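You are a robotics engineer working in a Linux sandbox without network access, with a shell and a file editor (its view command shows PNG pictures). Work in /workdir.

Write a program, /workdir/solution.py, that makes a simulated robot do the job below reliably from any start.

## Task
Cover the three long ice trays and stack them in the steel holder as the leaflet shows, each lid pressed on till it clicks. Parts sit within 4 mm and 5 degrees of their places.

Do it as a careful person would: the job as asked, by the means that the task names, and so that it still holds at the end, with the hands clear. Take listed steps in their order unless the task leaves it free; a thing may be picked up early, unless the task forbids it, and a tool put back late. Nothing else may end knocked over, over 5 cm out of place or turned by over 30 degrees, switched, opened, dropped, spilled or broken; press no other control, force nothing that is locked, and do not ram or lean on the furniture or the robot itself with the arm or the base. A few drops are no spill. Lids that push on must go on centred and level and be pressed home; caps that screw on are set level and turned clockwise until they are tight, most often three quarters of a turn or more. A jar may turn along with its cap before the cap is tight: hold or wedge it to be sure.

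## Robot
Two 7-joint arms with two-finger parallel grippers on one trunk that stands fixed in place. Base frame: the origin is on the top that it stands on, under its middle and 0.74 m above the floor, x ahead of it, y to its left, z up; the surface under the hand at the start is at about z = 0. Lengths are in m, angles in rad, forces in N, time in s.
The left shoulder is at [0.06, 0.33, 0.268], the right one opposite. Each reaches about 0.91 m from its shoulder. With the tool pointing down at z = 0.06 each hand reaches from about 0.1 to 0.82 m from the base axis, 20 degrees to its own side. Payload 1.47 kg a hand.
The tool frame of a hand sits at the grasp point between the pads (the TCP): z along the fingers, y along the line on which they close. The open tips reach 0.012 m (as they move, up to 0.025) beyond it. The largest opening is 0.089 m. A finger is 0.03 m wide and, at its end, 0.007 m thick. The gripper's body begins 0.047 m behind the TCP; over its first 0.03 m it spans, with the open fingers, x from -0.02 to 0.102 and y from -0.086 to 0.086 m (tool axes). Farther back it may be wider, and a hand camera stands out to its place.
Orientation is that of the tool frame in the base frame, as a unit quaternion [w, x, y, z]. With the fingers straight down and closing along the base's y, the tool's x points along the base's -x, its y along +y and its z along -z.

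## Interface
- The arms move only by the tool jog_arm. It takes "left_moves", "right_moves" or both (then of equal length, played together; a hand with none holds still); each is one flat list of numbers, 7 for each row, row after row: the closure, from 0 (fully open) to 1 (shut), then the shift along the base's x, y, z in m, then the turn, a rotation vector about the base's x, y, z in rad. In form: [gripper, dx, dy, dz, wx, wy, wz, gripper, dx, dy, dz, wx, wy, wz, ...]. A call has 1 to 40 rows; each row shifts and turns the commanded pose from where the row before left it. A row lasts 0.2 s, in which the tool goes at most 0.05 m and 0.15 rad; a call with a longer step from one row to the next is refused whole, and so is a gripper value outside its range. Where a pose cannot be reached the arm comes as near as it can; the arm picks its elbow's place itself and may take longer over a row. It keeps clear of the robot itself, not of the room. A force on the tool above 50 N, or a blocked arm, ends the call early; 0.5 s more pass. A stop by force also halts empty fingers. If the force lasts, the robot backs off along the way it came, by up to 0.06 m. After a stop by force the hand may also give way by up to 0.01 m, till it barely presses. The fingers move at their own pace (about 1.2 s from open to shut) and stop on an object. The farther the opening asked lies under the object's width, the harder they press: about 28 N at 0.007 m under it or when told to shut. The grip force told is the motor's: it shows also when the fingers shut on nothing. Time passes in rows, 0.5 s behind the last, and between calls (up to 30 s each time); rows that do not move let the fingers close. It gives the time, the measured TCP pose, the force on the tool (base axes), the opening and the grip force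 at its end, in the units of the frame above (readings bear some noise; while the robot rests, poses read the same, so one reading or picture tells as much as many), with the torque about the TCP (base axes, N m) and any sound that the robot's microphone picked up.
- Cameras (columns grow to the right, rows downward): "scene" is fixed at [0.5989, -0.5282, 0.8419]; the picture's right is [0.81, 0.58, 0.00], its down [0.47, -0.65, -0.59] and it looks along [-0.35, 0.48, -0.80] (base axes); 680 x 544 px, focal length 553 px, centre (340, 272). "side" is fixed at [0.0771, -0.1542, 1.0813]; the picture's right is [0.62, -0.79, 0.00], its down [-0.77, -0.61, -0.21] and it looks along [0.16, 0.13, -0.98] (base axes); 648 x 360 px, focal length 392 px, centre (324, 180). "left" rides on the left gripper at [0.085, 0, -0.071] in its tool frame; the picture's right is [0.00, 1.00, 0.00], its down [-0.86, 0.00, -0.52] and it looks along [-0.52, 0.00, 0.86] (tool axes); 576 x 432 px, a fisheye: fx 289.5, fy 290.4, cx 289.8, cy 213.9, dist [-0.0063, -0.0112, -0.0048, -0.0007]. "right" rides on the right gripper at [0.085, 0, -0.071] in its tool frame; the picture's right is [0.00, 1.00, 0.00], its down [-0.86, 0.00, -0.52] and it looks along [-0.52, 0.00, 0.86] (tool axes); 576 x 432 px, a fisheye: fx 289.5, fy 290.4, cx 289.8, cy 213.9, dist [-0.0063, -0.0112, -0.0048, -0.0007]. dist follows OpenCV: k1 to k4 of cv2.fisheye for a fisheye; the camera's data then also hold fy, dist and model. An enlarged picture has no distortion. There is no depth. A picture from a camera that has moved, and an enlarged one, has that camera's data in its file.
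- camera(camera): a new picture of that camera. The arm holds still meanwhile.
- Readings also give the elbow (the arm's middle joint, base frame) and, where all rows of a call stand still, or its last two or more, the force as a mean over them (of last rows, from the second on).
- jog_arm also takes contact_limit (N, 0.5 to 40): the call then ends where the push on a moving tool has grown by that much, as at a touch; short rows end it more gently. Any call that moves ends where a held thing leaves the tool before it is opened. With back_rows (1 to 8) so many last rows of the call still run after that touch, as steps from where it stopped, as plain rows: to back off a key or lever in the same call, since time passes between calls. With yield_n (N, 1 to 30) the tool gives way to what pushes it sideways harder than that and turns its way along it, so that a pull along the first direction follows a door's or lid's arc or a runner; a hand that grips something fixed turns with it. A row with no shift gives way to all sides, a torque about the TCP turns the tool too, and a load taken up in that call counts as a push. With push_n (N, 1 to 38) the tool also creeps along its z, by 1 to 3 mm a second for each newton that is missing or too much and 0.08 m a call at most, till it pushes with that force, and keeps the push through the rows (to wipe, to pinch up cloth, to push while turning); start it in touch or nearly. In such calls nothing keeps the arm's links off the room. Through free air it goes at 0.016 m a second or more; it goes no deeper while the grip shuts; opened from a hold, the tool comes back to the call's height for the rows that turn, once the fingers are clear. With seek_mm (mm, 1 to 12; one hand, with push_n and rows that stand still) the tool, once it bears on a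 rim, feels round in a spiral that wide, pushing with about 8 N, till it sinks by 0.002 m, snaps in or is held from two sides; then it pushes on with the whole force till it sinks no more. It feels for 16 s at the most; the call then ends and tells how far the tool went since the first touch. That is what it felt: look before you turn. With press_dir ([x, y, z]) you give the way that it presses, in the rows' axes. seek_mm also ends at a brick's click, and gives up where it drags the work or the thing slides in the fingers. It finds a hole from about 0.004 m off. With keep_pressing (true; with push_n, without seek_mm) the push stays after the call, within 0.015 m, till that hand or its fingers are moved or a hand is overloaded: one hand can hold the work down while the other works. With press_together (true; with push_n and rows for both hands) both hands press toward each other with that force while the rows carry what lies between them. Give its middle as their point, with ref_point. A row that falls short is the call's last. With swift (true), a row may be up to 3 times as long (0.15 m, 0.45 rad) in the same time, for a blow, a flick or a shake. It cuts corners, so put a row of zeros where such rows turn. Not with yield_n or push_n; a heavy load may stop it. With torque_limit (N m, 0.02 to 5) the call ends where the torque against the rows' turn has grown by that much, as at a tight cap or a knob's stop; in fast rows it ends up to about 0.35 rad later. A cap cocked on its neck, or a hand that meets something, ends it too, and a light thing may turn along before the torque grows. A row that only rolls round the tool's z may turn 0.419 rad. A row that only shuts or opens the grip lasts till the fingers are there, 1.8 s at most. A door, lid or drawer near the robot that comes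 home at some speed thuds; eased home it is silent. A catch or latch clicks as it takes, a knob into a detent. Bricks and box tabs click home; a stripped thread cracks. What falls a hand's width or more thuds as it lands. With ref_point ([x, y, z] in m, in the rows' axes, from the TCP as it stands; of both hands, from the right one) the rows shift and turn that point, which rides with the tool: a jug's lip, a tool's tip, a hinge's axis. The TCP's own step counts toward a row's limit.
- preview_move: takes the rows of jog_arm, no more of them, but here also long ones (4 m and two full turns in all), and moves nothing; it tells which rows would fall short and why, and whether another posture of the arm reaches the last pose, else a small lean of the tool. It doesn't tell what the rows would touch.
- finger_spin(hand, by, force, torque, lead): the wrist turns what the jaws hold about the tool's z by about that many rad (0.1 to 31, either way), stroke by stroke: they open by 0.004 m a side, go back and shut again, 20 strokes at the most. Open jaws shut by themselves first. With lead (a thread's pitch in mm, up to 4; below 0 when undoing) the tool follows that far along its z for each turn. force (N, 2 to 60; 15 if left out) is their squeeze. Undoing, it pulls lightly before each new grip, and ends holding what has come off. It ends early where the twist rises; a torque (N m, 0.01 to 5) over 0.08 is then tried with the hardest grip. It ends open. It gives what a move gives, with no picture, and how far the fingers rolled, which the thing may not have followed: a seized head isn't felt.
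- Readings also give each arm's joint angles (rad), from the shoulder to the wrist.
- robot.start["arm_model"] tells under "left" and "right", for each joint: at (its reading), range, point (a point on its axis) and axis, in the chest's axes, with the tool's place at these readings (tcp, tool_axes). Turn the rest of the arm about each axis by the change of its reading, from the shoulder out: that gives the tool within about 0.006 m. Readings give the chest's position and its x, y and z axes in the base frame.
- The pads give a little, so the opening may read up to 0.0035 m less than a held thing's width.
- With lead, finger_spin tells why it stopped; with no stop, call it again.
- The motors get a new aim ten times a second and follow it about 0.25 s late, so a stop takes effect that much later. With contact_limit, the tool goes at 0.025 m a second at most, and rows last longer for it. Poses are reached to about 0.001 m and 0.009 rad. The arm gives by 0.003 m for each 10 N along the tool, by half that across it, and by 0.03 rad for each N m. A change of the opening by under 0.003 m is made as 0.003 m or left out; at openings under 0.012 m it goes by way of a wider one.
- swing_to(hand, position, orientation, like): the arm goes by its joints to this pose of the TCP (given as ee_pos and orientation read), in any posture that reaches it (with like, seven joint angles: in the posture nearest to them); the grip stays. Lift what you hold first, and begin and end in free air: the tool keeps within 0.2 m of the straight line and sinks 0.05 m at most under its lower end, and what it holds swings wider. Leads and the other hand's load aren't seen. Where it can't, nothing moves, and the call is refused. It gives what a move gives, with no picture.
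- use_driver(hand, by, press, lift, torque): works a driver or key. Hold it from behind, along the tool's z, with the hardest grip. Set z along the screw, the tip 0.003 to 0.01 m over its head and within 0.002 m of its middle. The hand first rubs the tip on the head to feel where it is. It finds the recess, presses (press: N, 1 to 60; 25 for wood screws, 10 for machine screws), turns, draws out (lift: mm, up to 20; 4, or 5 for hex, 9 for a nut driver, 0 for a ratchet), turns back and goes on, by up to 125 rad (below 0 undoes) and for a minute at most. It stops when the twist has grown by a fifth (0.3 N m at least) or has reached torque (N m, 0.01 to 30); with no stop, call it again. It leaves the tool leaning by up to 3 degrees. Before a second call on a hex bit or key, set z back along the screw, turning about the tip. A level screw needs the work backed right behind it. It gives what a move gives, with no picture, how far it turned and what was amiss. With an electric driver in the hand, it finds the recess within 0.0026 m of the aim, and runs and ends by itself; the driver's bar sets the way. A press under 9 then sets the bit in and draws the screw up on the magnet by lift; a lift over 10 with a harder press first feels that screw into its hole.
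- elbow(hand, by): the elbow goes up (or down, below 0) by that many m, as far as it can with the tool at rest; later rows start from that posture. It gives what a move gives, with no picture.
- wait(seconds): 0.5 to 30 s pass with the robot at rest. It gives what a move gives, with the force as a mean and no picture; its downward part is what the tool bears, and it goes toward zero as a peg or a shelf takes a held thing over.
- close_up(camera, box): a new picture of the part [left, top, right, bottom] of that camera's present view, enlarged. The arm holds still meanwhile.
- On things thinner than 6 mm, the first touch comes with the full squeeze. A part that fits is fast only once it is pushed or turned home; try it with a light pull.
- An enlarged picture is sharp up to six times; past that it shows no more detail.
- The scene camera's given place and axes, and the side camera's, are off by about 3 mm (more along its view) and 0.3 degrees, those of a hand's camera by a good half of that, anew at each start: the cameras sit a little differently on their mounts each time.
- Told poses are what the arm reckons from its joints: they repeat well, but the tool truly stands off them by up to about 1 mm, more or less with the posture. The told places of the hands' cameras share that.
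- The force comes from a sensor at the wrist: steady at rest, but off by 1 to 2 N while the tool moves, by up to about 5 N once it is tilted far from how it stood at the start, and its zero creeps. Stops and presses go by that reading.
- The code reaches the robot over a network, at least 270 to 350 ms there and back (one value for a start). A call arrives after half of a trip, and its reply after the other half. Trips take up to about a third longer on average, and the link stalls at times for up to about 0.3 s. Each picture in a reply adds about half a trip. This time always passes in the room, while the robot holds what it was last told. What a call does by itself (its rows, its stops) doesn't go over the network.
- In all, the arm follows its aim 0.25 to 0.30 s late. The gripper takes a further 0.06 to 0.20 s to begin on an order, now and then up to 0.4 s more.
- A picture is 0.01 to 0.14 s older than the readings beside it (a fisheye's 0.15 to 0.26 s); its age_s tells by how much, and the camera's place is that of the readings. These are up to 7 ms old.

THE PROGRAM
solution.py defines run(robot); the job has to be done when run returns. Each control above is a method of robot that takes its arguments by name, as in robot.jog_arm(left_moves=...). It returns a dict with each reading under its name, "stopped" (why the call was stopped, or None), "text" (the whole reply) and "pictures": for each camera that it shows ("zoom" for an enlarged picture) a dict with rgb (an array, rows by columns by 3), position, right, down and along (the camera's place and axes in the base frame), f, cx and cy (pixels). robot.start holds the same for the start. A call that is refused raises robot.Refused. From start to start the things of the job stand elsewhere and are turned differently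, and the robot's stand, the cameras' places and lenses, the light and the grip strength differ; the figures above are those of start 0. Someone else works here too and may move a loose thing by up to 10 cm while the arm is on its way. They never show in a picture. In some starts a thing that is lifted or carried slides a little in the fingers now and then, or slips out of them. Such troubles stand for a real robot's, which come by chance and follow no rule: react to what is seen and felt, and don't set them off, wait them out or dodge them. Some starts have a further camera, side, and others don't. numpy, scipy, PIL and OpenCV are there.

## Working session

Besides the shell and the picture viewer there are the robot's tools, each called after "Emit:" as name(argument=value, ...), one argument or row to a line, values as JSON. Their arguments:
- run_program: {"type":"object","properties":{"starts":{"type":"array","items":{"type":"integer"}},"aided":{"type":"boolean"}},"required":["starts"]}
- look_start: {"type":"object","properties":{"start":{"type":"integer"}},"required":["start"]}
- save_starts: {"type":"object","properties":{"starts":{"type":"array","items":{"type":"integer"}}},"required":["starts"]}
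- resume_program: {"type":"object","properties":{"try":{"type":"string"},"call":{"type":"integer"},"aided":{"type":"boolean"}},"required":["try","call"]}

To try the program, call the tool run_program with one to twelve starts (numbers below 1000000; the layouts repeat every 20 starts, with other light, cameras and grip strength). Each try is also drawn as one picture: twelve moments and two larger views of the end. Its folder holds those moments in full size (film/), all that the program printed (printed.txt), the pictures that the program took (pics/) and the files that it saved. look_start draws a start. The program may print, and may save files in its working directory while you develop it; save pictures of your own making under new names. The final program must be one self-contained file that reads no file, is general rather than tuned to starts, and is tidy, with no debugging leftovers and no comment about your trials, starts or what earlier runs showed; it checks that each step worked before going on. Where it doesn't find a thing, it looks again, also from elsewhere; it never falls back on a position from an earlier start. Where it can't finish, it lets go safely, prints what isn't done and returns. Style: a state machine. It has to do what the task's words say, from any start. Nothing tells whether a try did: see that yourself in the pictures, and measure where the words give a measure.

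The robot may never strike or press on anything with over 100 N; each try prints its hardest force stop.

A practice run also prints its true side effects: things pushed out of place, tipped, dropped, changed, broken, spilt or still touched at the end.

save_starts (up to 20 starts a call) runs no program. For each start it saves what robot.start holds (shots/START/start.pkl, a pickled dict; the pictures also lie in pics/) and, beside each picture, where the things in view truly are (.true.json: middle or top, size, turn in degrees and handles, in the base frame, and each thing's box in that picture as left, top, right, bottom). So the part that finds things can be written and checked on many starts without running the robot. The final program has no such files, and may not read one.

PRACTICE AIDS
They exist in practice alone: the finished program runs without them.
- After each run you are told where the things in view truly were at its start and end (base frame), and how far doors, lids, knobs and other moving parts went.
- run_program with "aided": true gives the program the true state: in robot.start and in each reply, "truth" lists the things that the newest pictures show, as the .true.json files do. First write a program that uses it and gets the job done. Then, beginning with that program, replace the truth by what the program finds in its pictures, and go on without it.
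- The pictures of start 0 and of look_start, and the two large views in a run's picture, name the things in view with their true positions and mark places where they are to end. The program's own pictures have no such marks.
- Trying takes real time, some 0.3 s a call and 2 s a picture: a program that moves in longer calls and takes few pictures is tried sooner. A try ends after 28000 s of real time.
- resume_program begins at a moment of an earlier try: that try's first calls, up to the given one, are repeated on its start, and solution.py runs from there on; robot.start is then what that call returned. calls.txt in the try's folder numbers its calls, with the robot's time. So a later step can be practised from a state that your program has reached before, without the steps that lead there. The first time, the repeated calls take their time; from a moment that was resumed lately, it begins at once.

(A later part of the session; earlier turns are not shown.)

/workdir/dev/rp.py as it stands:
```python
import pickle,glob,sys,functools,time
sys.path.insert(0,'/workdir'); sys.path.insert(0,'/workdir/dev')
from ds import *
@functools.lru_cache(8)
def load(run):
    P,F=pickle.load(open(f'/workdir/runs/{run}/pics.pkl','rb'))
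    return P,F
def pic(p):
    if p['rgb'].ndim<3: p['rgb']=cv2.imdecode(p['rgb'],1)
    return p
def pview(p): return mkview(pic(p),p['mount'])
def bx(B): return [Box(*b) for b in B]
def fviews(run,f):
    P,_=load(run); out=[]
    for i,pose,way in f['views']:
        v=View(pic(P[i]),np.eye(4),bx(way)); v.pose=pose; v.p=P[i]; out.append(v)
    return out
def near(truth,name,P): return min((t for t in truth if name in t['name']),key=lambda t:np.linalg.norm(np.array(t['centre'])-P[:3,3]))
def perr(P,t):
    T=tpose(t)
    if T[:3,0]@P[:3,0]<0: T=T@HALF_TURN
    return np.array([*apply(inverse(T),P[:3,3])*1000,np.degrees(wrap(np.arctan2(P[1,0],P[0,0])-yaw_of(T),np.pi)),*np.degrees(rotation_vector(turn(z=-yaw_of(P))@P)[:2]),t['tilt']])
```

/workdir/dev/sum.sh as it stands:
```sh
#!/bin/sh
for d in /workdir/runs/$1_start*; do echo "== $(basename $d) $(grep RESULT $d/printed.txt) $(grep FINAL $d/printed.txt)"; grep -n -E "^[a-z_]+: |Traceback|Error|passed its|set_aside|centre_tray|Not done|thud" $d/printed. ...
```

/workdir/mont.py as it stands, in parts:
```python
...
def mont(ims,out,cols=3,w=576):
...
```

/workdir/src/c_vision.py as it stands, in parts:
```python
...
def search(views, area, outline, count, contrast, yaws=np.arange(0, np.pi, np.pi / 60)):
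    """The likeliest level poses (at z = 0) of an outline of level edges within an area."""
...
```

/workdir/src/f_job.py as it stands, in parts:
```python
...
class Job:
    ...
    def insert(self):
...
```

```bash
cd /workdir && dev/sum.sh 019 14; grep -n "approach 5" runs/019_start30/printed.txt; sed -n '/plan 5/,$p' runs/019_start30/printed.txt | cut -c1-200 | head -40
```

```text
== 019_start26 RESULT 6 setbacks 2 cpu 55 FINAL [(0.8, 1.2, 28, 0, 0), (0.8, 1.2, 46, 0, 0), (0.8, 1.2, 70, 0, 0), (0.8, 1.2, 89, 0, 0), (1.5, 2.4, 113, 0, 0), (1.5, 2.4, 131, 0, 0)]
118:[406s call 229] centre_tray 4
125:[423s call 240] centre_tray 4
149:carry: the lid does not show in the hand as it should
151:[476s call 266] set_aside 5
164:press_lid: there is no lid on the tray
== 019_start27 RESULT 6 setbacks 2 cpu 55 FINAL [(0.0, 0.0, 28, 1, 0), (0.0, 0.0, 47, 0, 0), (-0.7, 0.7, 71, 1, 0), (-0.7, 0.7, 89, 1, 0), (-2.2, 0.6, 113, 1, 0), (-2.2, 0.6, 132, 1, 0)]
92:carry: the lid does not show in the hand as it should
94:[301s call 177] set_aside 3
111:press_lid: there is no lid on the tray
== 019_start28 RESULT 6 setbacks 0 cpu 25 FINAL [(1.7, -1.0, 28, 0, 0), (1.7, -1.0, 47, 0, 0), (1.7, -1.0, 71, 0, 0), (1.7, -1.0, 89, 0, 0), (3.1, -0.6, 113, 0, 0), (3.1, -0.6, 132, 0, 0)]
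== 019_start29 RESULT 6 setbacks 0 cpu 25 FINAL [(0.1, -1.0, 28, 0, 0), (0.1, -1.0, 47, 0, 0), (-0.9, -1.1, 71, 0, 0), (-0.9, -1.1, 89, 0, 0), (-0.8, -2.1, 113, 0, 0), (-0.8, -2.1, 132, 0, 0)]
117:[408s call 229] centre_tray 4
== 019_start30 RESULT 6 setbacks 0 cpu 24 FINAL [(1.0, 1.0, 28, 0, 0), (1.0, 1.0, 46, 0, 0), (1.0, 1.0, 70, 0, 0), (1.0, 2.0, 89, 0, 0), (2.0, 2.0, 113, 0, 0), (-5.0, 1.9, 138, 1, 1)]
== 019_start31 RESULT 6 setbacks 0 cpu 25 FINAL [(-0.7, -0.7, 28, 0, 0), (-0.7, -0.7, 47, 0, 0), (-0.7, -0.7, 71, 0, 0), (-0.7, -0.7, 89, 0, 0), (0.0, 0.0, 113, 0, 0), (0.0, 0.0, 132, 0, 0)]
== 019_start32 RESULT 6 setbacks 0 cpu 24 FINAL [(0.8, 0.6, 28, 0, 0), (0.8, 0.6, 47, 0, 0), (0.8, 0.6, 71, 0, 0), (0.8, 0.6, 89, 0, 0), (0.8, 0.6, 113, 0, 0), (0.8, 0.6, 132, 0, 0)]
== 019_start33 RESULT 6 setbacks 1 cpu 40 FINAL [(0.1, 1.0, 28, 0, 0), (0.1, 1.0, 47, 0, 0), (0.1, 1.0, 71, 0, 0), (0.1, 1.0, 89, 0, 0), (-0.9, 1.1, 113, 0, 0), (-0.9, 1.1, 132, 0, 0)]
123:insert: the teal tray did not go down into the holder
125:[391s call 218] set_aside 4
154:[525s call 304] centre_tray 4
161:[543s call 315] centre_tray 4
== 019_start34 RESULT 6 setbacks 1 cpu 38 FINAL [(-0.2, 1.4, 28, 0, 0), (-0.2, 1.4, 47, 0, 0), (-1.6, 1.2, 71, 0, 0), (-1.6, 1.2, 89, 0, 0), (-1.6, 1.2, 113, 0, 0), (-1.6, 1.2, 132, 0, 0)]
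129:approach: the lid is not where it was
== 019_start35 RESULT 6 setbacks 4 cpu 87 FINAL [(-1.4, -0.3, 28, 0, 0), (-1.4, -0.3, 47, 0, 0), (-1.0, -1.7, 71, 0, 0), (-1.0, -1.7, 89, 0, 0), (-1.4, -0.3, 113, 0, 0), (-1.4, -0.3, 132, 0, 0)]
18:sight_holder: the holder is not where it was
98:approach: the lid is not where it was
152:[556s call 346] centre_tray 4
169:carry: the part slipped out of the fingers
182:press_lid: there is no lid on the tray
== 019_start36 RESULT 6 setbacks 0 cpu 24 FINAL [(-0.2, 1.0, 28, 1, 0), (-0.2, 1.0, 47, 0, 0), (-1.1, 0.8, 71, 1, 0), (-1.1, 0.8, 89, 1, 0), (0.8, 1.1, 113, 1, 0), (0.8, 1.1, 132, 0, 0)]
== 019_start37 RESULT 6 setbacks 4 cpu 72 FINAL [(0.9, 0.3, 28, 0, 0), (0.9, 0.3, 47, 0, 0), (1.9, 0.7, 71, 0, 0), (1.9, 0.7, 89, 0, 0), (0.6, 1.3, 113, 0, 0), (0.6, 1.3, 132, 0, 0)]
90:insert: the lid did not go down into the holder
92:[307s call 181] set_aside 3
95:set_aside: the right arm was stopped in row 4 (right hand): the force on the tool passed its limit at 50 N (the readings are from after the stop); the commanded pose i
97:[322s call 187] set_aside 3
114:press_lid: there is no lid on the tray
131:approach: the lid is not where it was
126:[428s call 231] approach 5
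[422s call 227] plan 5
     grasp right off [-14.   0.  11.] lean -0.00 open 0.074 True strain 0.32
[424s call 229] sight_holder 5
     fit measure_holder 0.83 moved [ 0.4  0.6  0.1  0.  -0.  -0.1] ERR [0.1 0.6 0.1 0.1 0.  0. ]
     fit measure_tray 0.86 moved [ 0.9 -0.4  0.1  0.  -0.1 -0.2] ERR [ 0.   0.3  0.1 -0.1  0.2  0. ]
[428s call 231] approach 5
     fit approach 0.74 moved [ 0.2 -0.9 -0.2 -0.   0.   0.2] ERR [ 1.2 -0.5 -0.5 -0.3  0.4  0. ]
[436s call 234] pick 5
[446s call 238] carry 5
     fit carry 0.84 moved [ 0.1  0.5  0.  -0.  -0.   0.1] ERR [0.2 1.1 0.  0.2 0.  0. ]
     fit measure_hold 0.83 moved [-2.1  0.1 -0.8 -0.  -0.4  0.1] ERR [-0.8  0.4 -0.7  0.2  0.3  0. ]
[452s call 242] insert 5
     fit measure_hold 0.84 moved [ 8.8 -0.   1.   0.   0.2 -0. ] ERR [ 8.4 -0.4  0.3  0.1  0.5  0. ]
[460s call 248] set_down 5
     jog {'contact_limit': 4} row 10 (right hand): the force on the tool changed  | heard None z 0.1507 [-0.1 -0.8  6.5] F [-0.7 -0.2  1.2] 0.053 26.0
     jog {'contact_limit': 4} row 3 (right hand): the force on the tool changed b | heard None z 0.1506 [-0.3 -0.5  6.4] F [-1.  -0.1  1.6] 0.053 25.8
[471s call 255] press_lid 5
     jog {'contact_limit': 3} row 8 (right hand): the force on the tool changed b | heard None z 0.1674 [ 7.  -0.2 23.2] F [-0.4  0.   0.8] 0.0199 0.2
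     jog {'contact_limit': 3} row 3 (right hand): the force on the tool changed b | heard None z 0.1674 [ 6.9 -0.3 23.2] F [-0.5 -0.3  1.3] 0.0199 0.0
     jog {'push_n': 10}  | heard None z 0.1669 [ 6.7 -0.6 22.7] F [-2.  -1.1  9.3] 0.0199 0.1
     jog {'push_n': 18}  | heard None z 0.1666 [ 6.4 -1.3 22.4] F [-5.2 -3.2 17.3] 0.0207 2.2
     jog {'push_n': 25}  | heard None z 0.1664 [ 5.8 -2.  22.2] F [-7.2 -3.9 25.8] 0.0211 3.4
     jog {'push_n': 32}  | heard pop z 0.1660 [ 5.3 -2.6 21.8] F [-9.  -5.2 31. ] 0.0215 3.5
     jog {'push_n': 38}  | heard snap z 0.1659 [ 4.9 -2.8 21.7] F [-12.   -5.9  37.6] 0.0211 5.8
[491s call 266] advance 6
     jog {} row 2 (right hand): the held thing left the tool; t | heard None z 0.1784  F [ 0.  -0.1  0.1] 0.0187 0.0
All three trays are covered and stacked.
FINAL [(1.0, 1.0, 28, 0, 0), (1.0, 1.0, 46, 0, 0), (1.0, 1.0, 70, 0, 0), (1.0, 2.0, 89, 0, 0), (2.0, 2.0, 113, 0, 0), (-5.0, 1.9, 138, 1, 1)]
RESULT 6 setbacks 0 cpu 24
                                                                                                                                                                                                        
```

```bash
cd /workdir && sed -n 140,152p runs/019_start26/printed.txt | cut -c1-170; echo; sed -n 80,94p runs/019_start27/printed.txt | cut -c1-170; echo; sed -n 104,130p runs/019_start33/printed.txt | cut -c1-200; echo;  sed -n 72,102p runs/019_start37/printed.txt | cut -c1-200
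```

```text
[462s call 259] pick 5
[472s call 263] carry 5
     fit carry 0.85 moved [ 0.2 -2.1  0.   0.   0.   0.8] ERR [ 0.2 -1.2  0.  -0.1  0.   0. ]
     fit measure_hold 0.33 moved [-0.  -0.4 -1.   0.   0.  -0. ] ERR [-31.3  -0.9  -0.6  -0.2   0.5   1. ]
     fit measure_hold 0.34 moved [-0.  -0.5  0.4  0.  -2.8  0.1] ERR [-31.3  -1.1   0.8  -0.    2.8   1. ]
     fit measure_hold 0.33 moved [-0.1 -0.4 -1.4  0.   3.9 -0. ] ERR [-31.3  -0.9  -1.   -0.2   0.8   1. ]
     fit measure_hold 0.33 moved [-0.  -0.3  6.3  0.  -0.3 -0. ] ERR [-31.3  -0.9  -1.3  -0.2   0.1   1. ]
     fit measure_hold 0.33 moved [-0.4 -0.5  7.5  0.  -3.2  0.1] ERR [-31.1  -1.   -0.1  -0.1   2.4   1. ]
     fit measure_hold 0.32 moved [ 0.3 -0.4  6.1  0.   3.5 -0. ] ERR [-31.5  -0.9  -1.5  -0.2   1.2   1. ]
carry: the lid does not show in the hand as it should
[476s call 266] recover 5
[476s call 266] set_aside 5
[494s call 271] recover 5

     fit measure_tray 0.83 moved [ 0.8 -0.4 -0.2  0.   0.   0.3] ERR [ 0.7  1.  -0.7 -0.3  0.   0. ]
[280s call 167] approach 3
     fit approach 0.54 moved [ 1.6 -0.2 -0.2  0.  -0.1 -0.2] ERR [ 2.5  1.4  1.6 -0.7 11.7 12. ]
[288s call 170] pick 3
[297s call 174] carry 3
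     fit carry 0.92 moved [ 0.3  0.7 -0.  -0.   0.  -0.1] ERR [ 0.2  0.7 -0.   0.3  0.   0. ]
     fit measure_hold 0.10 moved [-0.  -0.1  2.6  0.  -0.6 -0.1] ERR [-16.5   0.7  61.1  -0.6   0.5  63. ]
     fit measure_hold 0.09 moved [-0.1 -0.   5.2  0.  -1.6  0. ] ERR [-16.1   0.8  63.8  -0.5   3.6  63. ]
     fit measure_hold 0.09 moved [-0.  -0.2 -1.4  0.   0.7 -0.1] ERR [-16.4   0.7  57.1  -0.6   4.4  63. ]
     fit measure_hold 0.07 moved [-0.1  0.2  4.4 -0.  -1.8  0.1] ERR [-16.6   1.1  54.9  -0.4   1.7  63. ]
     fit measure_hold 0.06 moved [-0.3  0.3  6.7 -0.  -2.6  0.2] ERR [-16.2   1.2  57.2  -0.4   2.6  63. ]
     fit measure_hold 0.09 moved [ 0.   0.2  1.2 -0.  -0.6  0.1] ERR [-16.6   1.   51.7  -0.5   5.6  63. ]
carry: the lid does not show in the hand as it should
[301s call 177] recover 3
[301s call 177] set_aside 3

[361s call 200] pick 4
[373s call 206] carry 4
     fit carry 0.44 moved [ 0.3  0.1 -0.   0.   0.  -0. ] ERR [-0.4 -0.5 -0.  -0.   0.   0. ]
     fit measure_hold 0.30 moved [-3.1  0.2  2.  -0.2  1.1  0.1] ERR [-5.2  0.2 29.3  0.3  1.1 26. ]
     fit measure_hold 0.32 moved [-3.8  0.2  2.5 -0.1 -1.9  0.2] ERR [-5.7  0.1 30.1  0.3  3.2 26. ]
     fit measure_hold 0.22 moved [ -8.7  -0.3 -13.8   0.3  -3.1   0.1] ERR [-9.6 -0.5 12.7  0.3  8.3 26. ]
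     fit measure_hold 0.20 moved [-9.7 -0.3 -3.3  0.2 -3.9 -0.1] ERR [-11.8  -0.5  15.9   0.1   4.   26. ]
     fit measure_hold 0.35 moved [-2.   0.  -8.9 -0.  -2.8  0.1] ERR [-4.9 -0.1 10.6  0.2  2.3 26. ]
     fit measure_hold 0.36 moved [ -1.6   0.  -13.5  -0.1   0.8   0.1] ERR [-2.5 -0.1  5.7  0.3  4.4 26. ]
[381s call 210] insert 4
     fit measure_hold 0.25 moved [ 1.  -0.1 -4.9  0.1 -2.2  0.1] ERR [-3.8 -0.5  5.5 -0.   1.  25. ]
     fit measure_hold 0.25 moved [-1.4  0.3  2.  -0.2 -2.9  0.1] ERR [-5.6 -0.1 12.7 -0.1  5.5 25. ]
     fit measure_hold 0.54 moved [  4.3   0.3 -13.3  -0.3 -14.5  -0.7] ERR [ 0.2 -0.1 -2.6 -0.8 16.5 25. ]
     fit measure_hold 0.23 moved [ 2.1  0.1 -9.3 -0.1 -3.2 -0.1] ERR [-3.3 -0.3 -6.9 -0.3  0.2 25. ]
     fit measure_hold 0.16 moved [  0.3  -0.  -10.5   0.   -0.4  -0. ] ERR [-6.1 -0.4 -7.9 -0.2  8.  25. ]
     fit measure_hold 0.73 moved [  7.7   0.4  -4.9  -0.4 -18.6  -0.4] ERR [ 2.9 -0.  -2.2 -0.5 20.6 25. ]
     jog {'contact_limit': 5} row 3 (left hand): the force on the tool changed by | heard None z 0.1898 [ 1.3  0.8 42.1] F [-2.2  0.5 -2.4] 0.046 25.8
     jog {'contact_limit': 5} row 4 (left hand): the force on the tool changed by | heard None z 0.1888 [ 2.4  0.7 41.1] F [-3.2  0.2 -2.6] 0.046 26.1
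     jog {'contact_limit': 5} row 4 (left hand): the force on the tool changed by | heard None z 0.1892 [ 2.2  1.3 41.5] F [-2.4  0.6 -1.9] 0.046 25.7
insert: the teal tray did not go down into the holder
[391s call 218] recover 4
[391s call 218] set_aside 4
     jog {'contact_limit': 4} row 20 (left hand): the force on the tool changed b | heard None z 0.1154  F [ 0.1  0.1 -2.3] 0.046 26.0
     jog {'contact_limit': 4} row 3 (left hand): the force on the tool changed by | heard None z 0.1155  F [ 0.3 -0.3 -2.8] 0.046 26.2
[404s call 224] recover 4
[413s call 227] survey 4
       0.00 [325.9  74.3   0. ] [-1.1  0.4  0.   0.1  0.   0. ]

     fit measure_holder 0.64 moved [-0.2 -0.3 -0.2 -0.   0.   0. ] ERR [ 0.  -0.4 -0.2  0.4  0.   0. ]
     fit measure_tray 0.84 moved [-1.2  0.4 -0.3 -0.  -0.1 -0.4] ERR [ 0.1 -0.6 -0.8 -0.1  0.1  0. ]
[261s call 158] advance 3
[266s call 159] plan 3
     grasp right off [-14.   0.   7.] lean -0.00 open 0.074 True strain 0.00
[269s call 161] sight_holder 3
     fit measure_holder 0.79 moved [-1.8  0.9 -0.1  0.   0.  -0.1] ERR [-1.8  0.5 -0.1  0.3  0.   0. ]
     fit measure_tray 0.82 moved [-0.2  0.3 -0.  -0.   0.3 -0.5] ERR [-0.7  0.2 -0.5 -0.2  0.3  0. ]
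[273s call 163] approach 3
     fit approach 0.77 moved [ 0.6  0.  -0.2 -0.   0.1  0. ] ERR [ 0.4  0.3 -1.  -0.2  0.7  0. ]
[282s call 166] pick 3
[291s call 170] carry 3
     fit carry 0.92 moved [ 0.5 -1.  -0.   0.   0.  -0. ] ERR [-1.3 -0.4 -0.   0.2  0.   0. ]
     fit measure_hold 0.88 moved [ 0.4  0.3 -1.5 -0.  -0.2 -0.1] ERR [ 0.5  0.1 -1.2 -0.2  0.2  1. ]
[297s call 174] insert 3
     fit measure_hold 0.89 moved [ 5.1 -0.1 -0.2  0.   0.1  0.1] ERR [ 5.8  0.3 -2.1 -0.3  0.1  1. ]
     jog {'contact_limit': 5} row 13 (right hand): the force on the tool changed  | heard None z 0.1384 [-0.2  0.5 30.7] F [-1.  -0.1  2. ] 0.0384 2.1
     jog {'contact_limit': 5} row 3 (right hand): the force on the tool changed b | heard None z 0.1378 [ 0.2  0.3 30.1] F [ 0.  -0.4  0.5] 0.0387 2.4
insert: the lid did not go down into the holder
[307s call 181] recover 3
[307s call 181] set_aside 3
     jog {'contact_limit': 4} row 8 (right hand): the force on the tool changed b | heard None z 0.0483  F [-0.6 -0.2  1.7] 0.0384 2.1
     jog {'contact_limit': 4} row 4 (right hand): the force on the tool passed it | heard None z 0.0475  F [-1.2 -0.6  3.8] 0.0384 1.9
set_aside: the right arm was stopped in row 4 (right hand): the force on the tool passed its limit at 50 N (the readings are from after the stop); the commanded pose is now the measured one
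[322s call 187] recover 3
[322s call 187] set_aside 3
     jog {'contact_limit': 4} row 8 (right hand): the force on the tool changed b | heard None z 0.0478  F [-0.4 -0.9  2.4] 0.0384 2.1
     jog {'contact_limit': 4} row 3 (right hand): the force on the tool changed b | heard None z 0.0476  F [-0.8  0.   2.5] 0.0387 2.2
[338s call 194] recover 3
[345s call 197] survey 3
       0.00 [334.4  -3.5   0. ] [-0.5  0.3 -0.   0.3  0.   0. ]
```

```bash
cd /workdir && cat > dev/hs.py <<'E'
import re,glob,sys
for d in sorted(x for a in sys.argv[1:] for x in glob.glob(f'/workdir/runs/{a}_start*')):
    out=[];g=None;st=''
    for l in open(d+'/printed.txt'):
        m=re.match(r'\[\d+s call \d+\] (\w+) (\d)',l)
        if m: st,lev=m[1],int(m[2]); first=True
        if l.startswith('     grasp'):
            v=[float(x) for x in re.search(r'off \[(.*?)\]',l)[1].split()]; g='%s%d o%d d%d'%('TL'[lev%2],lev,v[0],v[2])
        if 'fit measure_hold' in l and first and g:
            first=False
            mv,er=[[float(x) for x in s.split()] for s in re.findall(r'\[(.*?)\]',l)]
            t='(%d,%d,%d°)'%(round(mv[0]-er[0]),round(mv[2]-er[2]),er[5])
            if st=='carry': out.append(g+t)
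            elif out: out[-1]+=t
    print(d[-11:],' | '.join(out))
E
python3 dev/hs.py 017 019
```

```text
017_start20 
017_start21 
017_start22 
017_start23 
017_start24 
017_start25 
019_start26 T0 o0 d10(1,-4,0°)(0,0,0°)(0,0,0°)(0,0,0°) | L1 o0 d9(1,0,0°)(2,1,0°)(0,0,0°) | T2 o0 d10(1,0,0°)(1,0,0°)(-1,0,0°)(0,0,0°) | L3 o0 d11(1,-4,2°)(1,2,2°)(0,0,0°) | T4 o0 d-10(0,-14,1°)(0,0,1°)(0,0,0°)(0,0,0°)(0,0,0°)(-1,0,0°) | L5 o0 d-9(31,0,1°)(0,0,0°)(2,0,0°) | L5 o0 d9(0,0,0°)(-1,-5,1°)(8,6,1°)
019_start27 T0 o0 d-10(0,-1,0°)(-1,0,0°)(-1,0,0°)(-1,0,0°) | L1 o0 d9(0,-1,1°)(0,3,1°)(0,0,0°) | T2 o0 d-10(-1,0,1°)(-2,0,0°)(0,0,0°)(-1,0,0°) | L3 o-30 d9(16,-58,63°)(1,0,0°)(1,0,0°) | L3 o-14 d11(-2,-8,1°)(-2,2,2°)(0,0,0°) | T4 o0 d10(1,1,0°)(1,-1,0°)(-1,0,0°)(0,0,0°) | L5 o0 d7(-1,0,1°)(0,2,1°)
019_start28 T0 o0 d-10(0,1,0°)(-1,-1,0°)(-1,0,0°)(-1,0,0°) | L1 o14 d11(0,0,0°)(0,-1,0°)(0,0,0°) | T2 o0 d-10(0,0,0°)(-1,1,0°)(-2,0,0°)(-1,0,0°) | L3 o0 d11(1,-5,0°)(0,1,0°)(0,0,0°) | T4 o0 d-10(-2,-2,0°)(0,-1,0°)(-2,0,0°)(-1,0,0°) | L5 o-14 d11(0,0,1°)(0,1,1°)
019_start29 T0 o0 d-10(-2,0,1°)(-2,0,0°)(-2,0,0°)(-1,0,0°) | L1 o14 d9(1,0,1°)(0,4,2°)(-1,0,0°) | T2 o0 d-10(-1,0,1°)(-1,0,0°)(-1,0,0°)(-1,0,0°) | L3 o-30 d11(-2,-1,1°)(0,1,1°)(-1,0,0°) | T4 o0 d10(2,2,0°)(0,0,0°)(-2,0,0°)(-1,0,0°)(-1,0,0°) | L5 o-14 d11(0,1,1°)(0,3,1°)
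019_start30 T0 o0 d-10(-1,1,1°)(-1,0,1°)(0,0,0°)(0,0,0°) | L1 o0 d9(0,-1,1°)(0,0,1°)(0,0,0°) | T2 o0 d-10(-1,0,0°)(0,1,0°)(1,0,0°)(1,0,0°) | L3 o0 d-11(-1,-7,2°)(0,0,2°)(0,0,0°) | T4 o0 d-10(-1,2,0°)(-1,0,1°)(1,0,0°)(0,0,0°) | L5 o-14 d11(-1,0,0°)(0,1,0°)
019_start31 T0 o0 d-10(-1,-1,0°)(-1,-1,0°)(0,0,0°)(-1,0,0°) | L1 o14 d11(0,-5,1°)(1,2,1°)(1,0,0°) | T2 o0 d-10(-1,1,0°)(-1,-1,1°)(-1,0,0°)(0,0,0°) | L3 o-14 d-5(-2,-6,1°)(1,1,1°)(1,0,0°) | T4 o0 d-10(0,1,1°)(-1,-1,0°)(-1,0,0°)(0,0,0°) | L5 o-30 d7(-1,0,4°)(1,4,4°)
019_start32 T0 o0 d-10(-1,0,0°)(-1,0,0°)(-1,0,0°)(-1,0,0°) | L1 o-30 d11(1,-2,2°)(0,0,2°)(3,0,0°) | T2 o0 d-10(-1,-12,3°)(-1,1,3°)(-1,0,0°)(-1,0,0°) | L3 o14 d7(2,-1,1°)(1,1,1°)(4,0,0°) | T4 o0 d-10(-2,1,1°)(-1,0,0°)(-1,0,0°)(-1,0,0°) | L5 o14 d4(0,-2,3°)(0,1,3°)
019_start33 T0 o0 d-10(1,0,0°)(0,0,0°)(1,0,0°)(0,0,0°) | L1 o14 d7(1,-1,1°)(-1,1,1°)(2,0,0°) | T2 o0 d10(1,0,0°)(0,-1,0°)(0,0,0°)(1,0,0°) | L3 o0 d11(0,-1,0°)(0,1,1°)(3,0,0°) | T4 o13 d-10(2,-27,26°)(5,-10,25°)(1,0,0°) | T4 o0 d-10(-1,0,2°)(1,0,1°)(1,0,0°)(1,0,0°)(1,0,0°)(1,0,0°) | L5 o0 d-4(-1,0,3°)(0,3,3°)
019_start34 T0 o0 d-10(0,1,0°)(-1,1,0°)(-1,0,0°)(-1,0,0°) | L1 o-14 d-9(0,-1,1°)(-1,2,1°)(0,0,0°) | T2 o0 d-10(0,-1,0°)(-2,0,0°)(0,0,0°)(-1,0,0°) | L3 o-14 d-7(1,-8,2°)(0,2,2°)(0,0,0°) | T4 o-14 d-11(0,0,0°)(-1,0,0°)(-1,0,0°)(0,0,0°)(0,0,0°) | L5 o0 d3(-2,-2,1°)(-2,-1,1°)
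019_start35 T0 o0 d-10(0,0,0°)(0,0,0°)(0,0,0°)(0,0,0°) | L1 o0 d9(1,-1,2°)(1,1,2°)(1,0,0°) | T2 o0 d-10(0,-6,1°)(-1,0,1°)(0,0,0°)(0,0,0°)(0,0,0°) | L3 o0 d11(-1,-2,0°)(1,2,0°)(1,0,0°) | T4 o0 d10(1,2,0°)(0,0,0°)(0,0,0°)(0,0,0°)(0,0,0°)(0,0,0°)(0,0,0°) | L5 o-30 d-11(0,-2,2°)(2,2,2°)
019_start36 T0 o0 d-10(-1,1,0°)(-1,-1,0°)(-1,0,0°)(-1,0,0°) | L1 o14 d11(1,-1,1°)(0,1,1°)(1,0,0°) | T2 o0 d-10(0,1,0°)(-1,0,0°)(-1,0,0°)(-1,0,0°) | L3 o0 d11(2,-2,1°)(0,2,1°)(1,0,0°) | T4 o-14 d-12(0,0,0°)(-1,-1,0°)(-1,0,0°)(-1,0,0°) | L5 o0 d6(1,-1,1°)(0,1,2°)
019_start37 T0 o0 d-10(-1,-1,0°)(-1,1,0°)(0,0,0°)(0,0,0°) | L1 o14 d11(1,-1,1°)(0,1,0°)(0,0,0°) | T2 o0 d-10(-1,1,0°)(-1,0,0°)(0,0,0°)(0,0,0°) | L3 o-14 d7(0,0,1°)(-1,2,1°)(0,0,0°)(1,0,0°)(0,0,0°) | L3 o0 d9(0,1,1°)(1,2,1°)(2,0,0°) | T4 o-14 d-10(-1,1,0°)(-1,0,0°)(0,0,0°)(0,0,0°) | L5 o14 d4(2,-3,2°)(-1,3,2°)
```

```bash
cd /workdir && sed -i "s/'fit measure_hold' in l/'fit measure_hold ' in l/" dev/hs.py && cat > /tmp/v.py <<'E'
import sys; sys.path.insert(0,'/workdir/dev')
from rp import *
ims=[]
for run,lev in (('019_start33',4),('019_start27',3),('019_start30',5),('019_start37',3)):
    P,F=load(run)
    S=[p for p in P if p['level']==lev and p['state'] in('carry','insert')][:3]
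    if run.endswith('27'): S=[[p for p in P if p['level']==lev and p['state']=='approach'][0]]+S[:2]
    for p in S: ims.append(pic(p)['rgb'][...,::-1].copy()); print(run,p['state'],p['rgb'].shape,p['f'])
mont(ims,'/tmp/m.png',3,560)
E
python3 /tmp/v.py
```

```text
019_start33 carry (576, 576, 3) 340.0
019_start33 carry (576, 576, 3) 292.5
019_start33 insert (576, 576, 3) 332.4
019_start27 approach (576, 576, 3) 523.2
019_start27 carry (576, 576, 3) 404.8
019_start27 carry (576, 576, 3) 456.2
019_start30 carry (576, 576, 3) 372.1
019_start30 carry (576, 576, 3) 393.0
019_start30 insert (576, 576, 3) 402.0
019_start37 carry (576, 576, 3) 372.9
019_start37 carry (576, 576, 3) 403.2
019_start37 insert (576, 576, 3) 405.6
```

View /tmp/m.png

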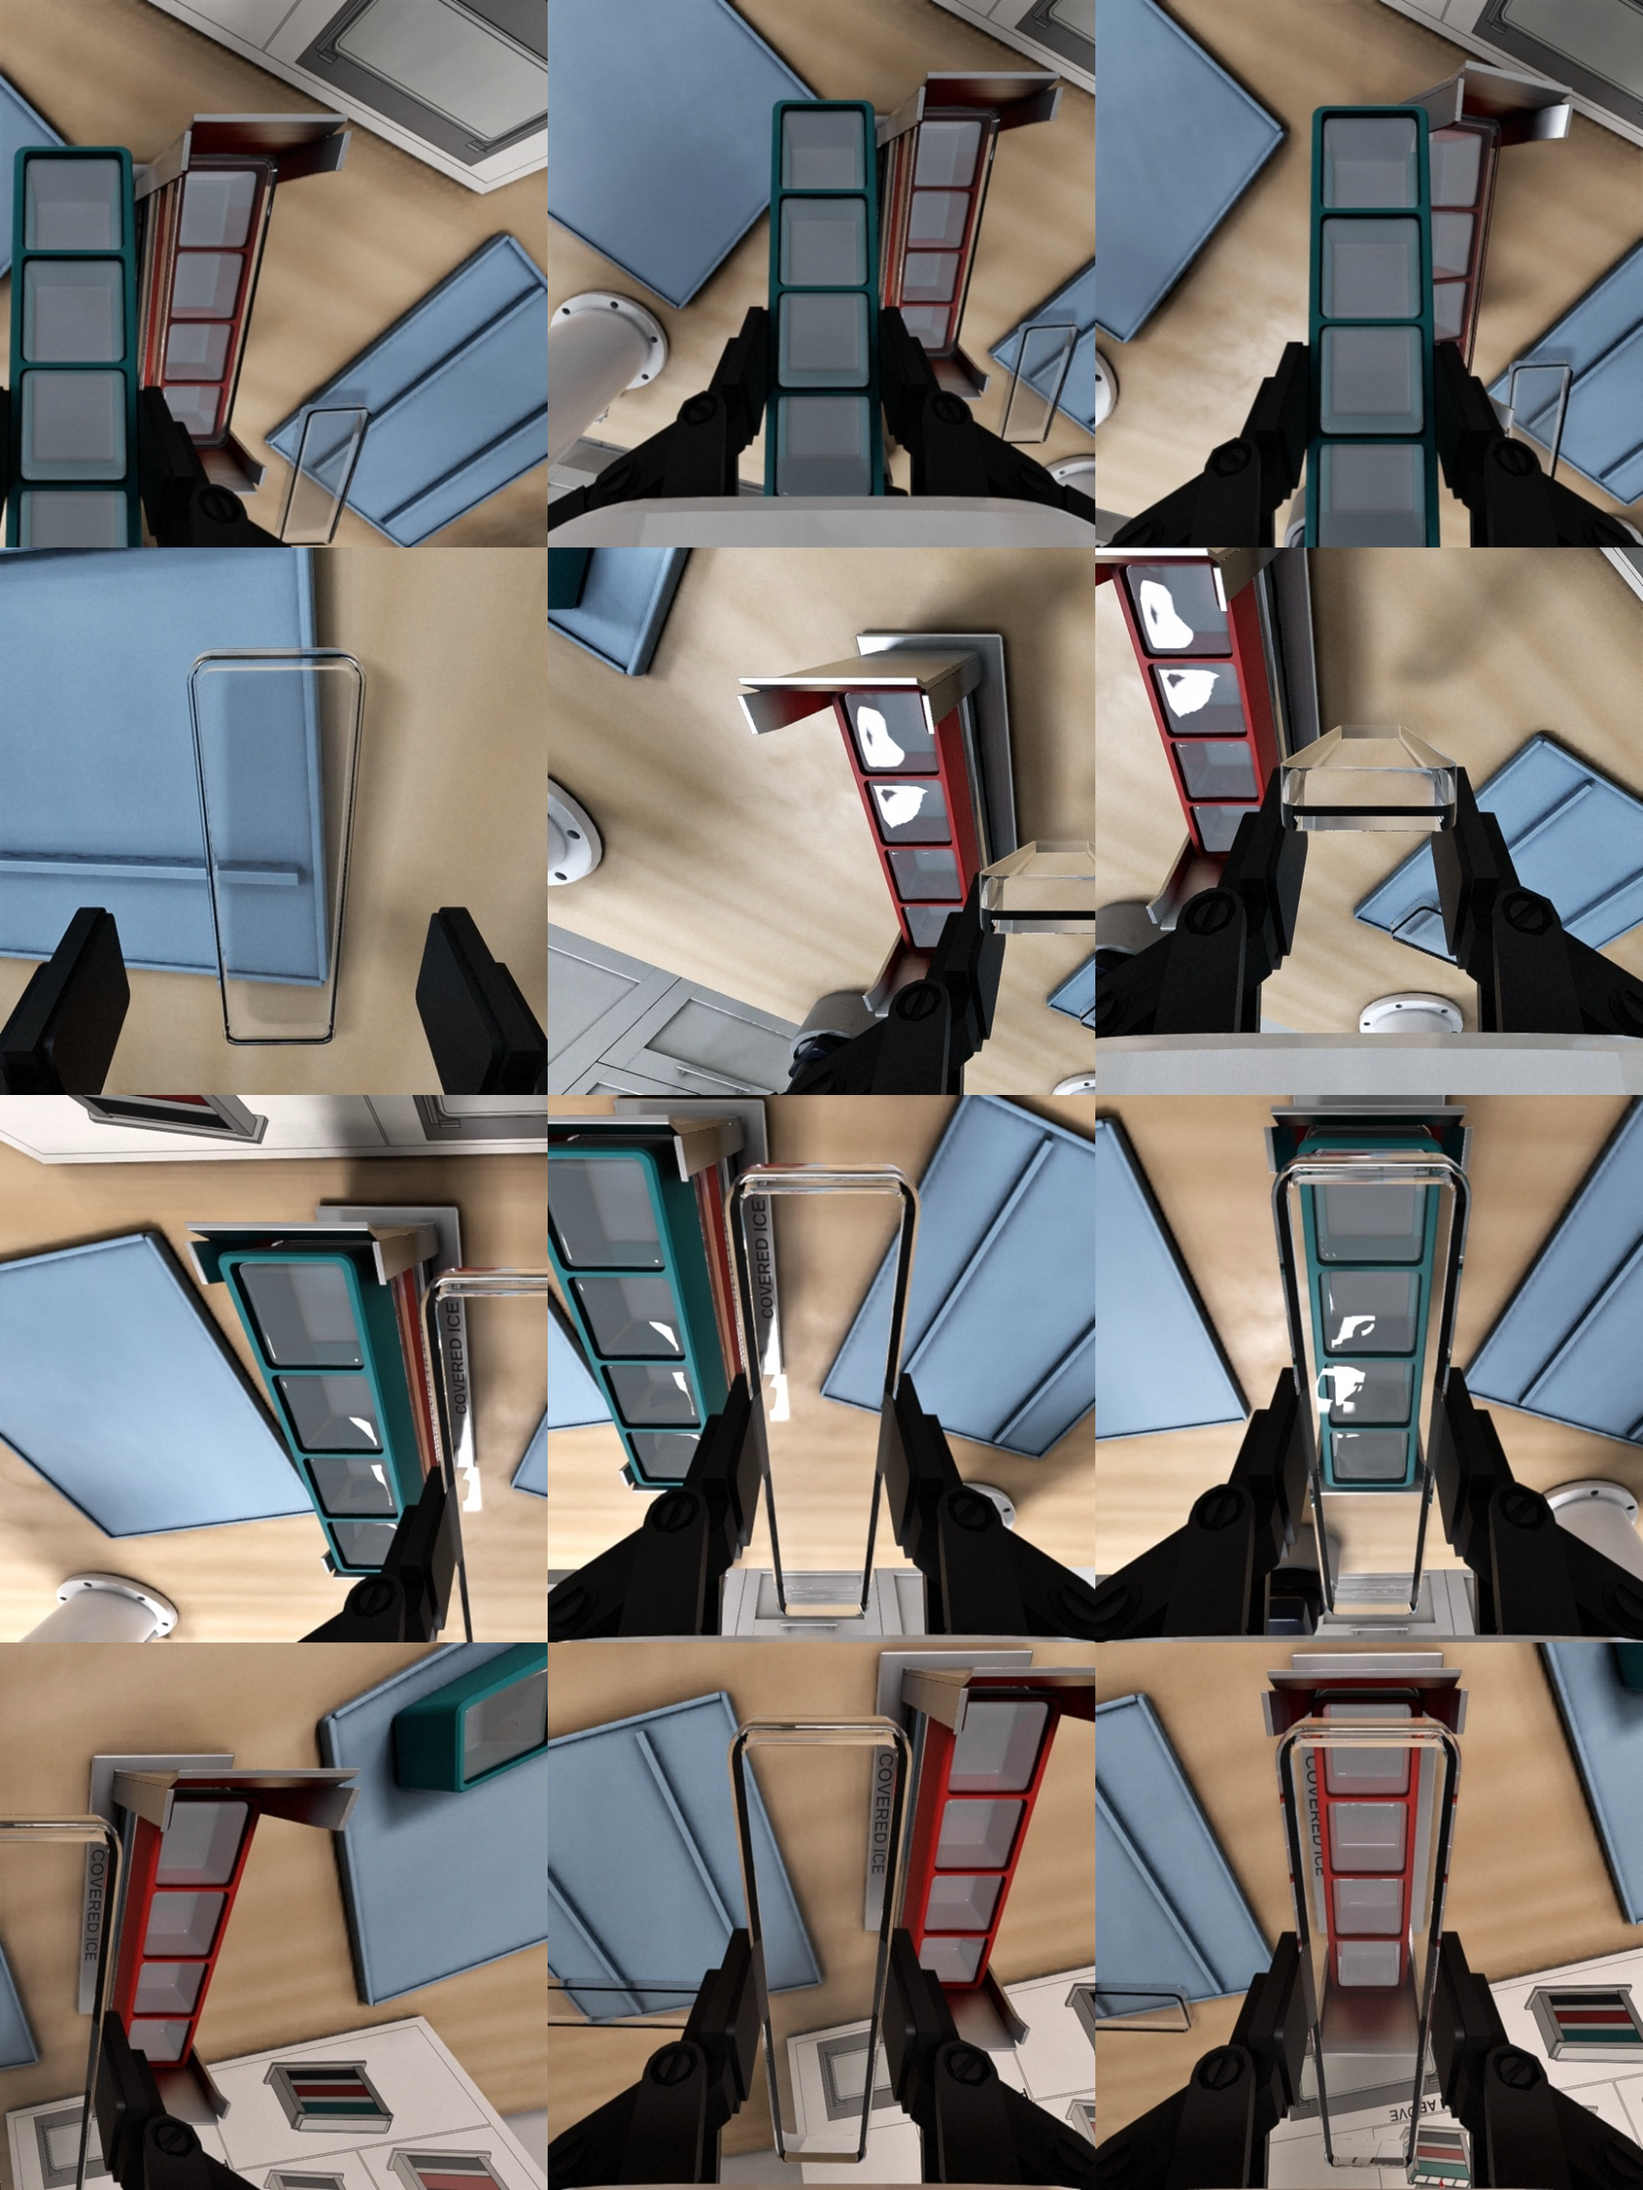

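```bash
cd /workdir && for s in 26 28 29 31 36; do echo == $s; grep -E "press_lid|push_n|contact_limit': 3" runs/019_start$s/printed.txt | sed -E 's/row [0-9]+ \(right hand\): the force on the tool changed ?b?//' | cut -c1-130; done | head -120
```

```text
== 26
[193s call 113] press_lid 1
     jog {'contact_limit': 3}  | heard None z 0.0772 [-3.8  0.  13.9] F [-0.3  0.5  0.6] 0.0204 0.1
     jog {'contact_limit': 3}  | heard None z 0.0772 [-3.3  0.5 13.9] F [-0.8  0.3  1. ] 0.0204 0.0
     jog {'push_n': 10}  | heard None z 0.0767 [-3.9 -0.4 13.4] F [-2.9 -1.8  9.9] 0.0208 0.4
     jog {'push_n': 18}  | heard snap z 0.0752 [-3.4 -0.6 11.9] F [-5.4 -4.8 17.8] 0.0216 3.4
[328s call 186] press_lid 3
     jog {'contact_limit': 3}  | heard None z 0.1197 [-2.2 -0.8 10.2] F [-0.5  0.5  0.4] 0.0204 0.0
     jog {'contact_limit': 3}  | heard None z 0.1197 [-2.2 -0.8 10.2] F [-0.8  0.4  0.5] 0.0204 0.1
     jog {'push_n': 10}  | heard None z 0.1192 [-2.5 -1.5  9.7] F [-2.9 -2.   9.5] 0.0208 0.8
     jog {'push_n': 18}  | heard None z 0.1190 [-3.4 -3.2  9.5] F [-3.9 -2.7 16.3] 0.0199 0.1
     jog {'push_n': 25}  | heard snap z 0.1180 [-3.1 -3.4  8.5] F [-6.1 -4.8 25.7] 0.0208 2.4
[564s call 324] press_lid 5
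     jog {'contact_limit': 3} row 13 (left hand): the force on the tool changed b | heard None z 0.1582 [ 0.6 -0.3 13.7] F [0.4 0.
     jog {'contact_limit': 3} row 2 (left hand): the force on the tool changed by | heard None z 0.1581 [ 0.5 -0.1 13.6] F [0.  0.
press_lid: there is no lid on the tray
[697s call 411] press_lid 5
     jog {'contact_limit': 3}  | heard None z 0.1677 [ 3.3  0.3 15.1] F [-1.7  0.3  0.6] 0.0199 0.0
     jog {'contact_limit': 3}  | heard None z 0.1677 [ 3.3  0.3 15.1] F [-1.6 -0.1  1. ] 0.0199 0.1
     jog {'push_n': 10}  | heard None z 0.1673 [ 3.  -0.4 14.7] F [-4.2 -3.1 10.6] 0.0204 2.1
     jog {'push_n': 18}  | heard None z 0.1667 [ 3.1 -0.9 14.1] F [-6.1 -3.6 16.9] 0.0208 2.2
     jog {'push_n': 25}  | heard None z 0.1668 [ 2.8 -1.7 14.2] F [-7.7 -5.4 25.8] 0.0212 3.8
     jog {'push_n': 32}  | heard None z 0.1666 [ 2.3 -2.6 14. ] F [-9.7 -7.7 31.8] 0.0221 5.4
     jog {'push_n': 38}  | heard pop z 0.1661 [ 1.9 -3.  13.5] F [-10.9  -7.4  38.1] 0.0221 6.1
[751s call 444] press_lid 5
     jog {'contact_limit': 3}  | heard None z 0.1618 [-9.2 -0.4 20.2] F [-1.3  0.   1.2] 0.0204 0.0
     jog {'contact_limit': 3}  | heard None z 0.1617 [-9.6 -0.5 20.1] F [-1.1 -0.2  1.3] 0.0204 0.1
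     jog {'push_n': 10}  | heard None z 0.1610 [-10.3  -1.3  19.4] F [-2.  -1.2 10.6] 0.0208 0.4
     jog {'push_n': 18}  | heard snap z 0.1597 [-11.   -2.1  18.1] F [-3.2 -2.5 16.6] 0.0204 0.4
== 28
[180s call 113] press_lid 1
     jog {'contact_limit': 3}  | heard None z 0.0773 [-13.1   0.   16.8] F [-0.1  0.   0.6] 0.0196 0.1
     jog {'contact_limit': 3}  | heard None z 0.0773 [-13.3  -0.1  16.8] F [-0.1  0.2  0.7] 0.0196 0.0
     jog {'push_n': 10}  | heard None z 0.0769 [-13.5  -0.3  16.4] F [-2.5 -1.8 10.1] 0.0196 0.2
     jog {'push_n': 18}  | heard None z 0.0766 [-13.6  -0.8  16.1] F [-5.2 -4.3 17.9] 0.02 1.7
     jog {'push_n': 25}  | heard snap z 0.0753 [-13.6  -0.8  14.8] F [-8.3 -6.8 24.9] 0.0205 2.7
[312s call 185] press_lid 3
     jog {'contact_limit': 3}  | heard None z 0.1199 [-1.3 -0.6 12.3] F [ 0.1 -0.4  0.7] 0.0205 0.1
     jog {'contact_limit': 3}  | heard None z 0.1199 [-1.4 -0.6 12.3] F [ 0.  -0.3  0.3] 0.0205 0.2
     jog {'push_n': 10}  | heard None z 0.1194 [-2.2 -0.8 11.8] F [-2.1 -1.8  9.2] 0.0205 0.0
     jog {'push_n': 18}  | heard None z 0.1191 [-2.6 -1.1 11.5] F [-5.4 -4.3 18. ] 0.0207 0.9
     jog {'push_n': 25}  | heard snap z 0.1178 [-2.8 -1.  10.2] F [-5.9 -4.8 22.3] 0.0196 2.8
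[439s call 258] press_lid 5
     jog {'contact_limit': 3}  | heard None z 0.1622 [15.  -0.1 17.3] F [-0.2 -0.4  0.9] 0.0205 0.0
     jog {'contact_limit': 3}  | heard None z 0.1622 [15.3  0.1 17.3] F [-0.3 -0.2  0.7] 0.0205 0.0
     jog {'push_n': 10}  | heard None z 0.1615 [14.2  0.  16.6] F [-2.1 -1.8 10.5] 0.0205 0.1
     jog {'push_n': 18}  | heard snap z 0.1604 [14.  -0.2 15.5] F [-4.5 -4.  16.7] 0.0207 0.5
== 29
[191s call 115] press_lid 1
     jog {'contact_limit': 3}  | heard None z 0.0755 [-16.9  -0.1  11.4] F [-0.6  0.2  0.7] 0.02 0.4
     jog {'contact_limit': 3}  | heard None z 0.0755 [-17.    0.1  11.4] F [-0.1  0.4  0.8] 0.0197 0.1
     jog {'push_n': 10}  | heard None z 0.0749 [-17.3  -0.7  10.8] F [-1.6 -1.8  9.4] 0.02 0.7
     jog {'push_n': 18}  | heard snap z 0.0737 [-17.3  -0.8   9.6] F [-3.7 -4.2 15.9] 0.0205 1.7
[332s call 188] press_lid 3
     jog {'contact_limit': 3}  | heard None z 0.1179 [30.6 -0.8 14. ] F [-0.5  0.1  0.8] 0.02 0.0
     jog {'contact_limit': 3}  | heard None z 0.1179 [30.4 -0.9 14. ] F [-0.3  0.1  0.9] 0.02 0.0
     jog {'push_n': 10}  | heard None z 0.1175 [30.3 -1.3 13.6] F [-1.6 -1.7 10.6] 0.02 0.7
     jog {'push_n': 18}  | heard snap z 0.1163 [30.3 -1.7 12.4] F [-5.6 -5.  18.6] 0.0213 3.0
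[483s call 270] press_lid 5
     jog {'contact_limit': 3}  | heard None z 0.1605 [14.1  0.3 14.7] F [-0.7 -0.5  0.9] 0.0197 0.5
     jog {'contact_limit': 3}  | heard None z 0.1605 [14.   0.2 14.7] F [-0.6 -0.4  0.8] 0.0197 0.4
     jog {'push_n': 10}  | heard None z 0.1601 [13.4 -0.5 14.3] F [-2.7 -2.9 10.3] 0.0197 0.8
     jog {'push_n': 18}  | heard None z 0.1598 [13. -1. 14.] F [-3.4 -4.3 16.9] 0.02 1.5
     jog {'push_n': 25}  | heard snap z 0.1589 [13.1 -1.7 13.1] F [-5.8 -6.8 25.5] 0.0208 3.3
== 31
[193s call 115] press_lid 1
     jog {'contact_limit': 3}  | heard None z 0.0769 [-14.2  -1.   11.9] F [-0.1 -0.1  0.5] 0.0196 0.0
     jog {'contact_limit': 3}  | heard None z 0.0770 [-14.3  -0.2  12. ] F [-0.2 -0.6  1.3] 0.0196 0.3
     jog {'push_n': 10}  | heard None z 0.0766 [-14.3   0.1  11.6] F [-2.2 -2.5  9.5] 0.02 0.3
     jog {'push_n': 18}  | heard None z 0.0761 [-14.4   1.   11.1] F [-4.6 -5.2 18.9] 0.0208 3.4
     jog {'push_n': 25}  | heard snap z 0.0750 [-14.2   1.   10. ] F [-6.7 -7.5 26.1] 0.0216 5.2
[340s call 189] press_lid 3
     jog {'contact_limit': 3}  | heard None z 0.1192 [ 9.2 -0.1  1.2] F [ 0.  -0.7  0.8] 0.02 0.2
     jog {'contact_limit': 3}  | heard None z 0.1192 [ 9.4 -0.2  1.2] F [ 0.2 -0.9  1.1] 0.02 0.1
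     jog {'push_n': 10}  | heard None z 0.1190 [9.2 0.6 1. ] F [-1.3 -2.   9.8] 0.0204 0.9
     jog {'push_n': 18}  | heard snap z 0.1178 [ 9.3  0.5 -0.2] F [-1.8 -5.  16.4] 0.0208 1.7
[472s call 260] press_lid 5
     jog {'contact_limit': 3}  | heard None z 0.1621 [27.3  0.3 10.9] F [-0.1 -0.6  1.6] 0.0196 0.0
     jog {'contact_limit': 3}  | heard None z 0.1621 [27.3  0.6 10.9] F [ 0.2 -0.8  1.1] 0.0196 0.0
     jog {'push_n': 10}  | heard None z 0.1616 [27.4  1.1 10.4] F [-0.6 -3.3  9.7] 0.02 0.3
     jog {'push_n': 18}  | heard snap z 0.1604 [27.6  1.6  9.2] F [-2.1 -5.7 17.4] 0.0208 1.7
== 36
[189s call 113] press_lid 1
     jog {'contact_limit': 3}  | heard None z 0.0768 [-14.1   0.1  14.5] F [-0.2 -0.2  0.8] 0.0197 0.0
     jog {'contact_limit': 3}  | heard None z 0.0767 [-14.2   0.3  14.4] F [-0.3 -0.2  1.2] 0.0197 0.0
     jog {'push_n': 10}  | heard None z 0.0764 [-14.9   0.5  14.1] F [-1.1 -2.3  9.7] 0.0197 0.2
     jog {'push_n': 18}  | heard None z 0.0761 [-15.1   0.8  13.8] F [-3.4 -5.2 17.4] 0.0203 1.5
     jog {'push_n': 25}  | heard snap z 0.0750 [-15.1   0.6  12.7] F [-5.4 -7.4 24.6] 0.0209 3.3
[325s call 187] press_lid 3
     jog {'contact_limit': 3}  | heard None z 0.1193 [-1.4  0.5 14. ] F [-0.3 -0.2  1.4] 0.02 0.1
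     jog {'contact_limit': 3}  | heard None z 0.1193 [-0.8  0.5 14. ] F [-0.6 -0.3  1.4] 0.02 0.0
     jog {'push_n': 10}  | heard None z 0.1191 [-1.6  1.4 13.8] F [-2.2 -1.2  9.2] 0.02 0.7
     jog {'push_n': 18}  | heard None z 0.1188 [-2.   1.5 13.5] F [-2.7 -3.9 17. ] 0.0203 1.7
     jog {'push_n': 25}  | heard snap z 0.1177 [-2.   1.4 12.4] F [-5.2 -6.6 24.1] 0.0212 2.4
[454s call 257] press_lid 5
     jog {'contact_limit': 3}  | heard None z 0.1624 [-9.5  0.4 12.2] F [-0.7 -0.4  1. ] 0.0203 0.1
     jog {'contact_limit': 3}  | heard None z 0.1624 [-10.4   0.4  12.2] F [-0.3  0.2  0.4] 0.02 0.2
     jog {'push_n': 10}  | heard None z 0.1619 [-11.    0.8  11.7] F [-1.4 -1.9  9.7] 0.0203 0.2
     jog {'push_n': 18}  | heard snap z 0.1606 [-10.7   1.1  10.4] F [-3.8 -4.4 17.8] 0.0209 1.7
```

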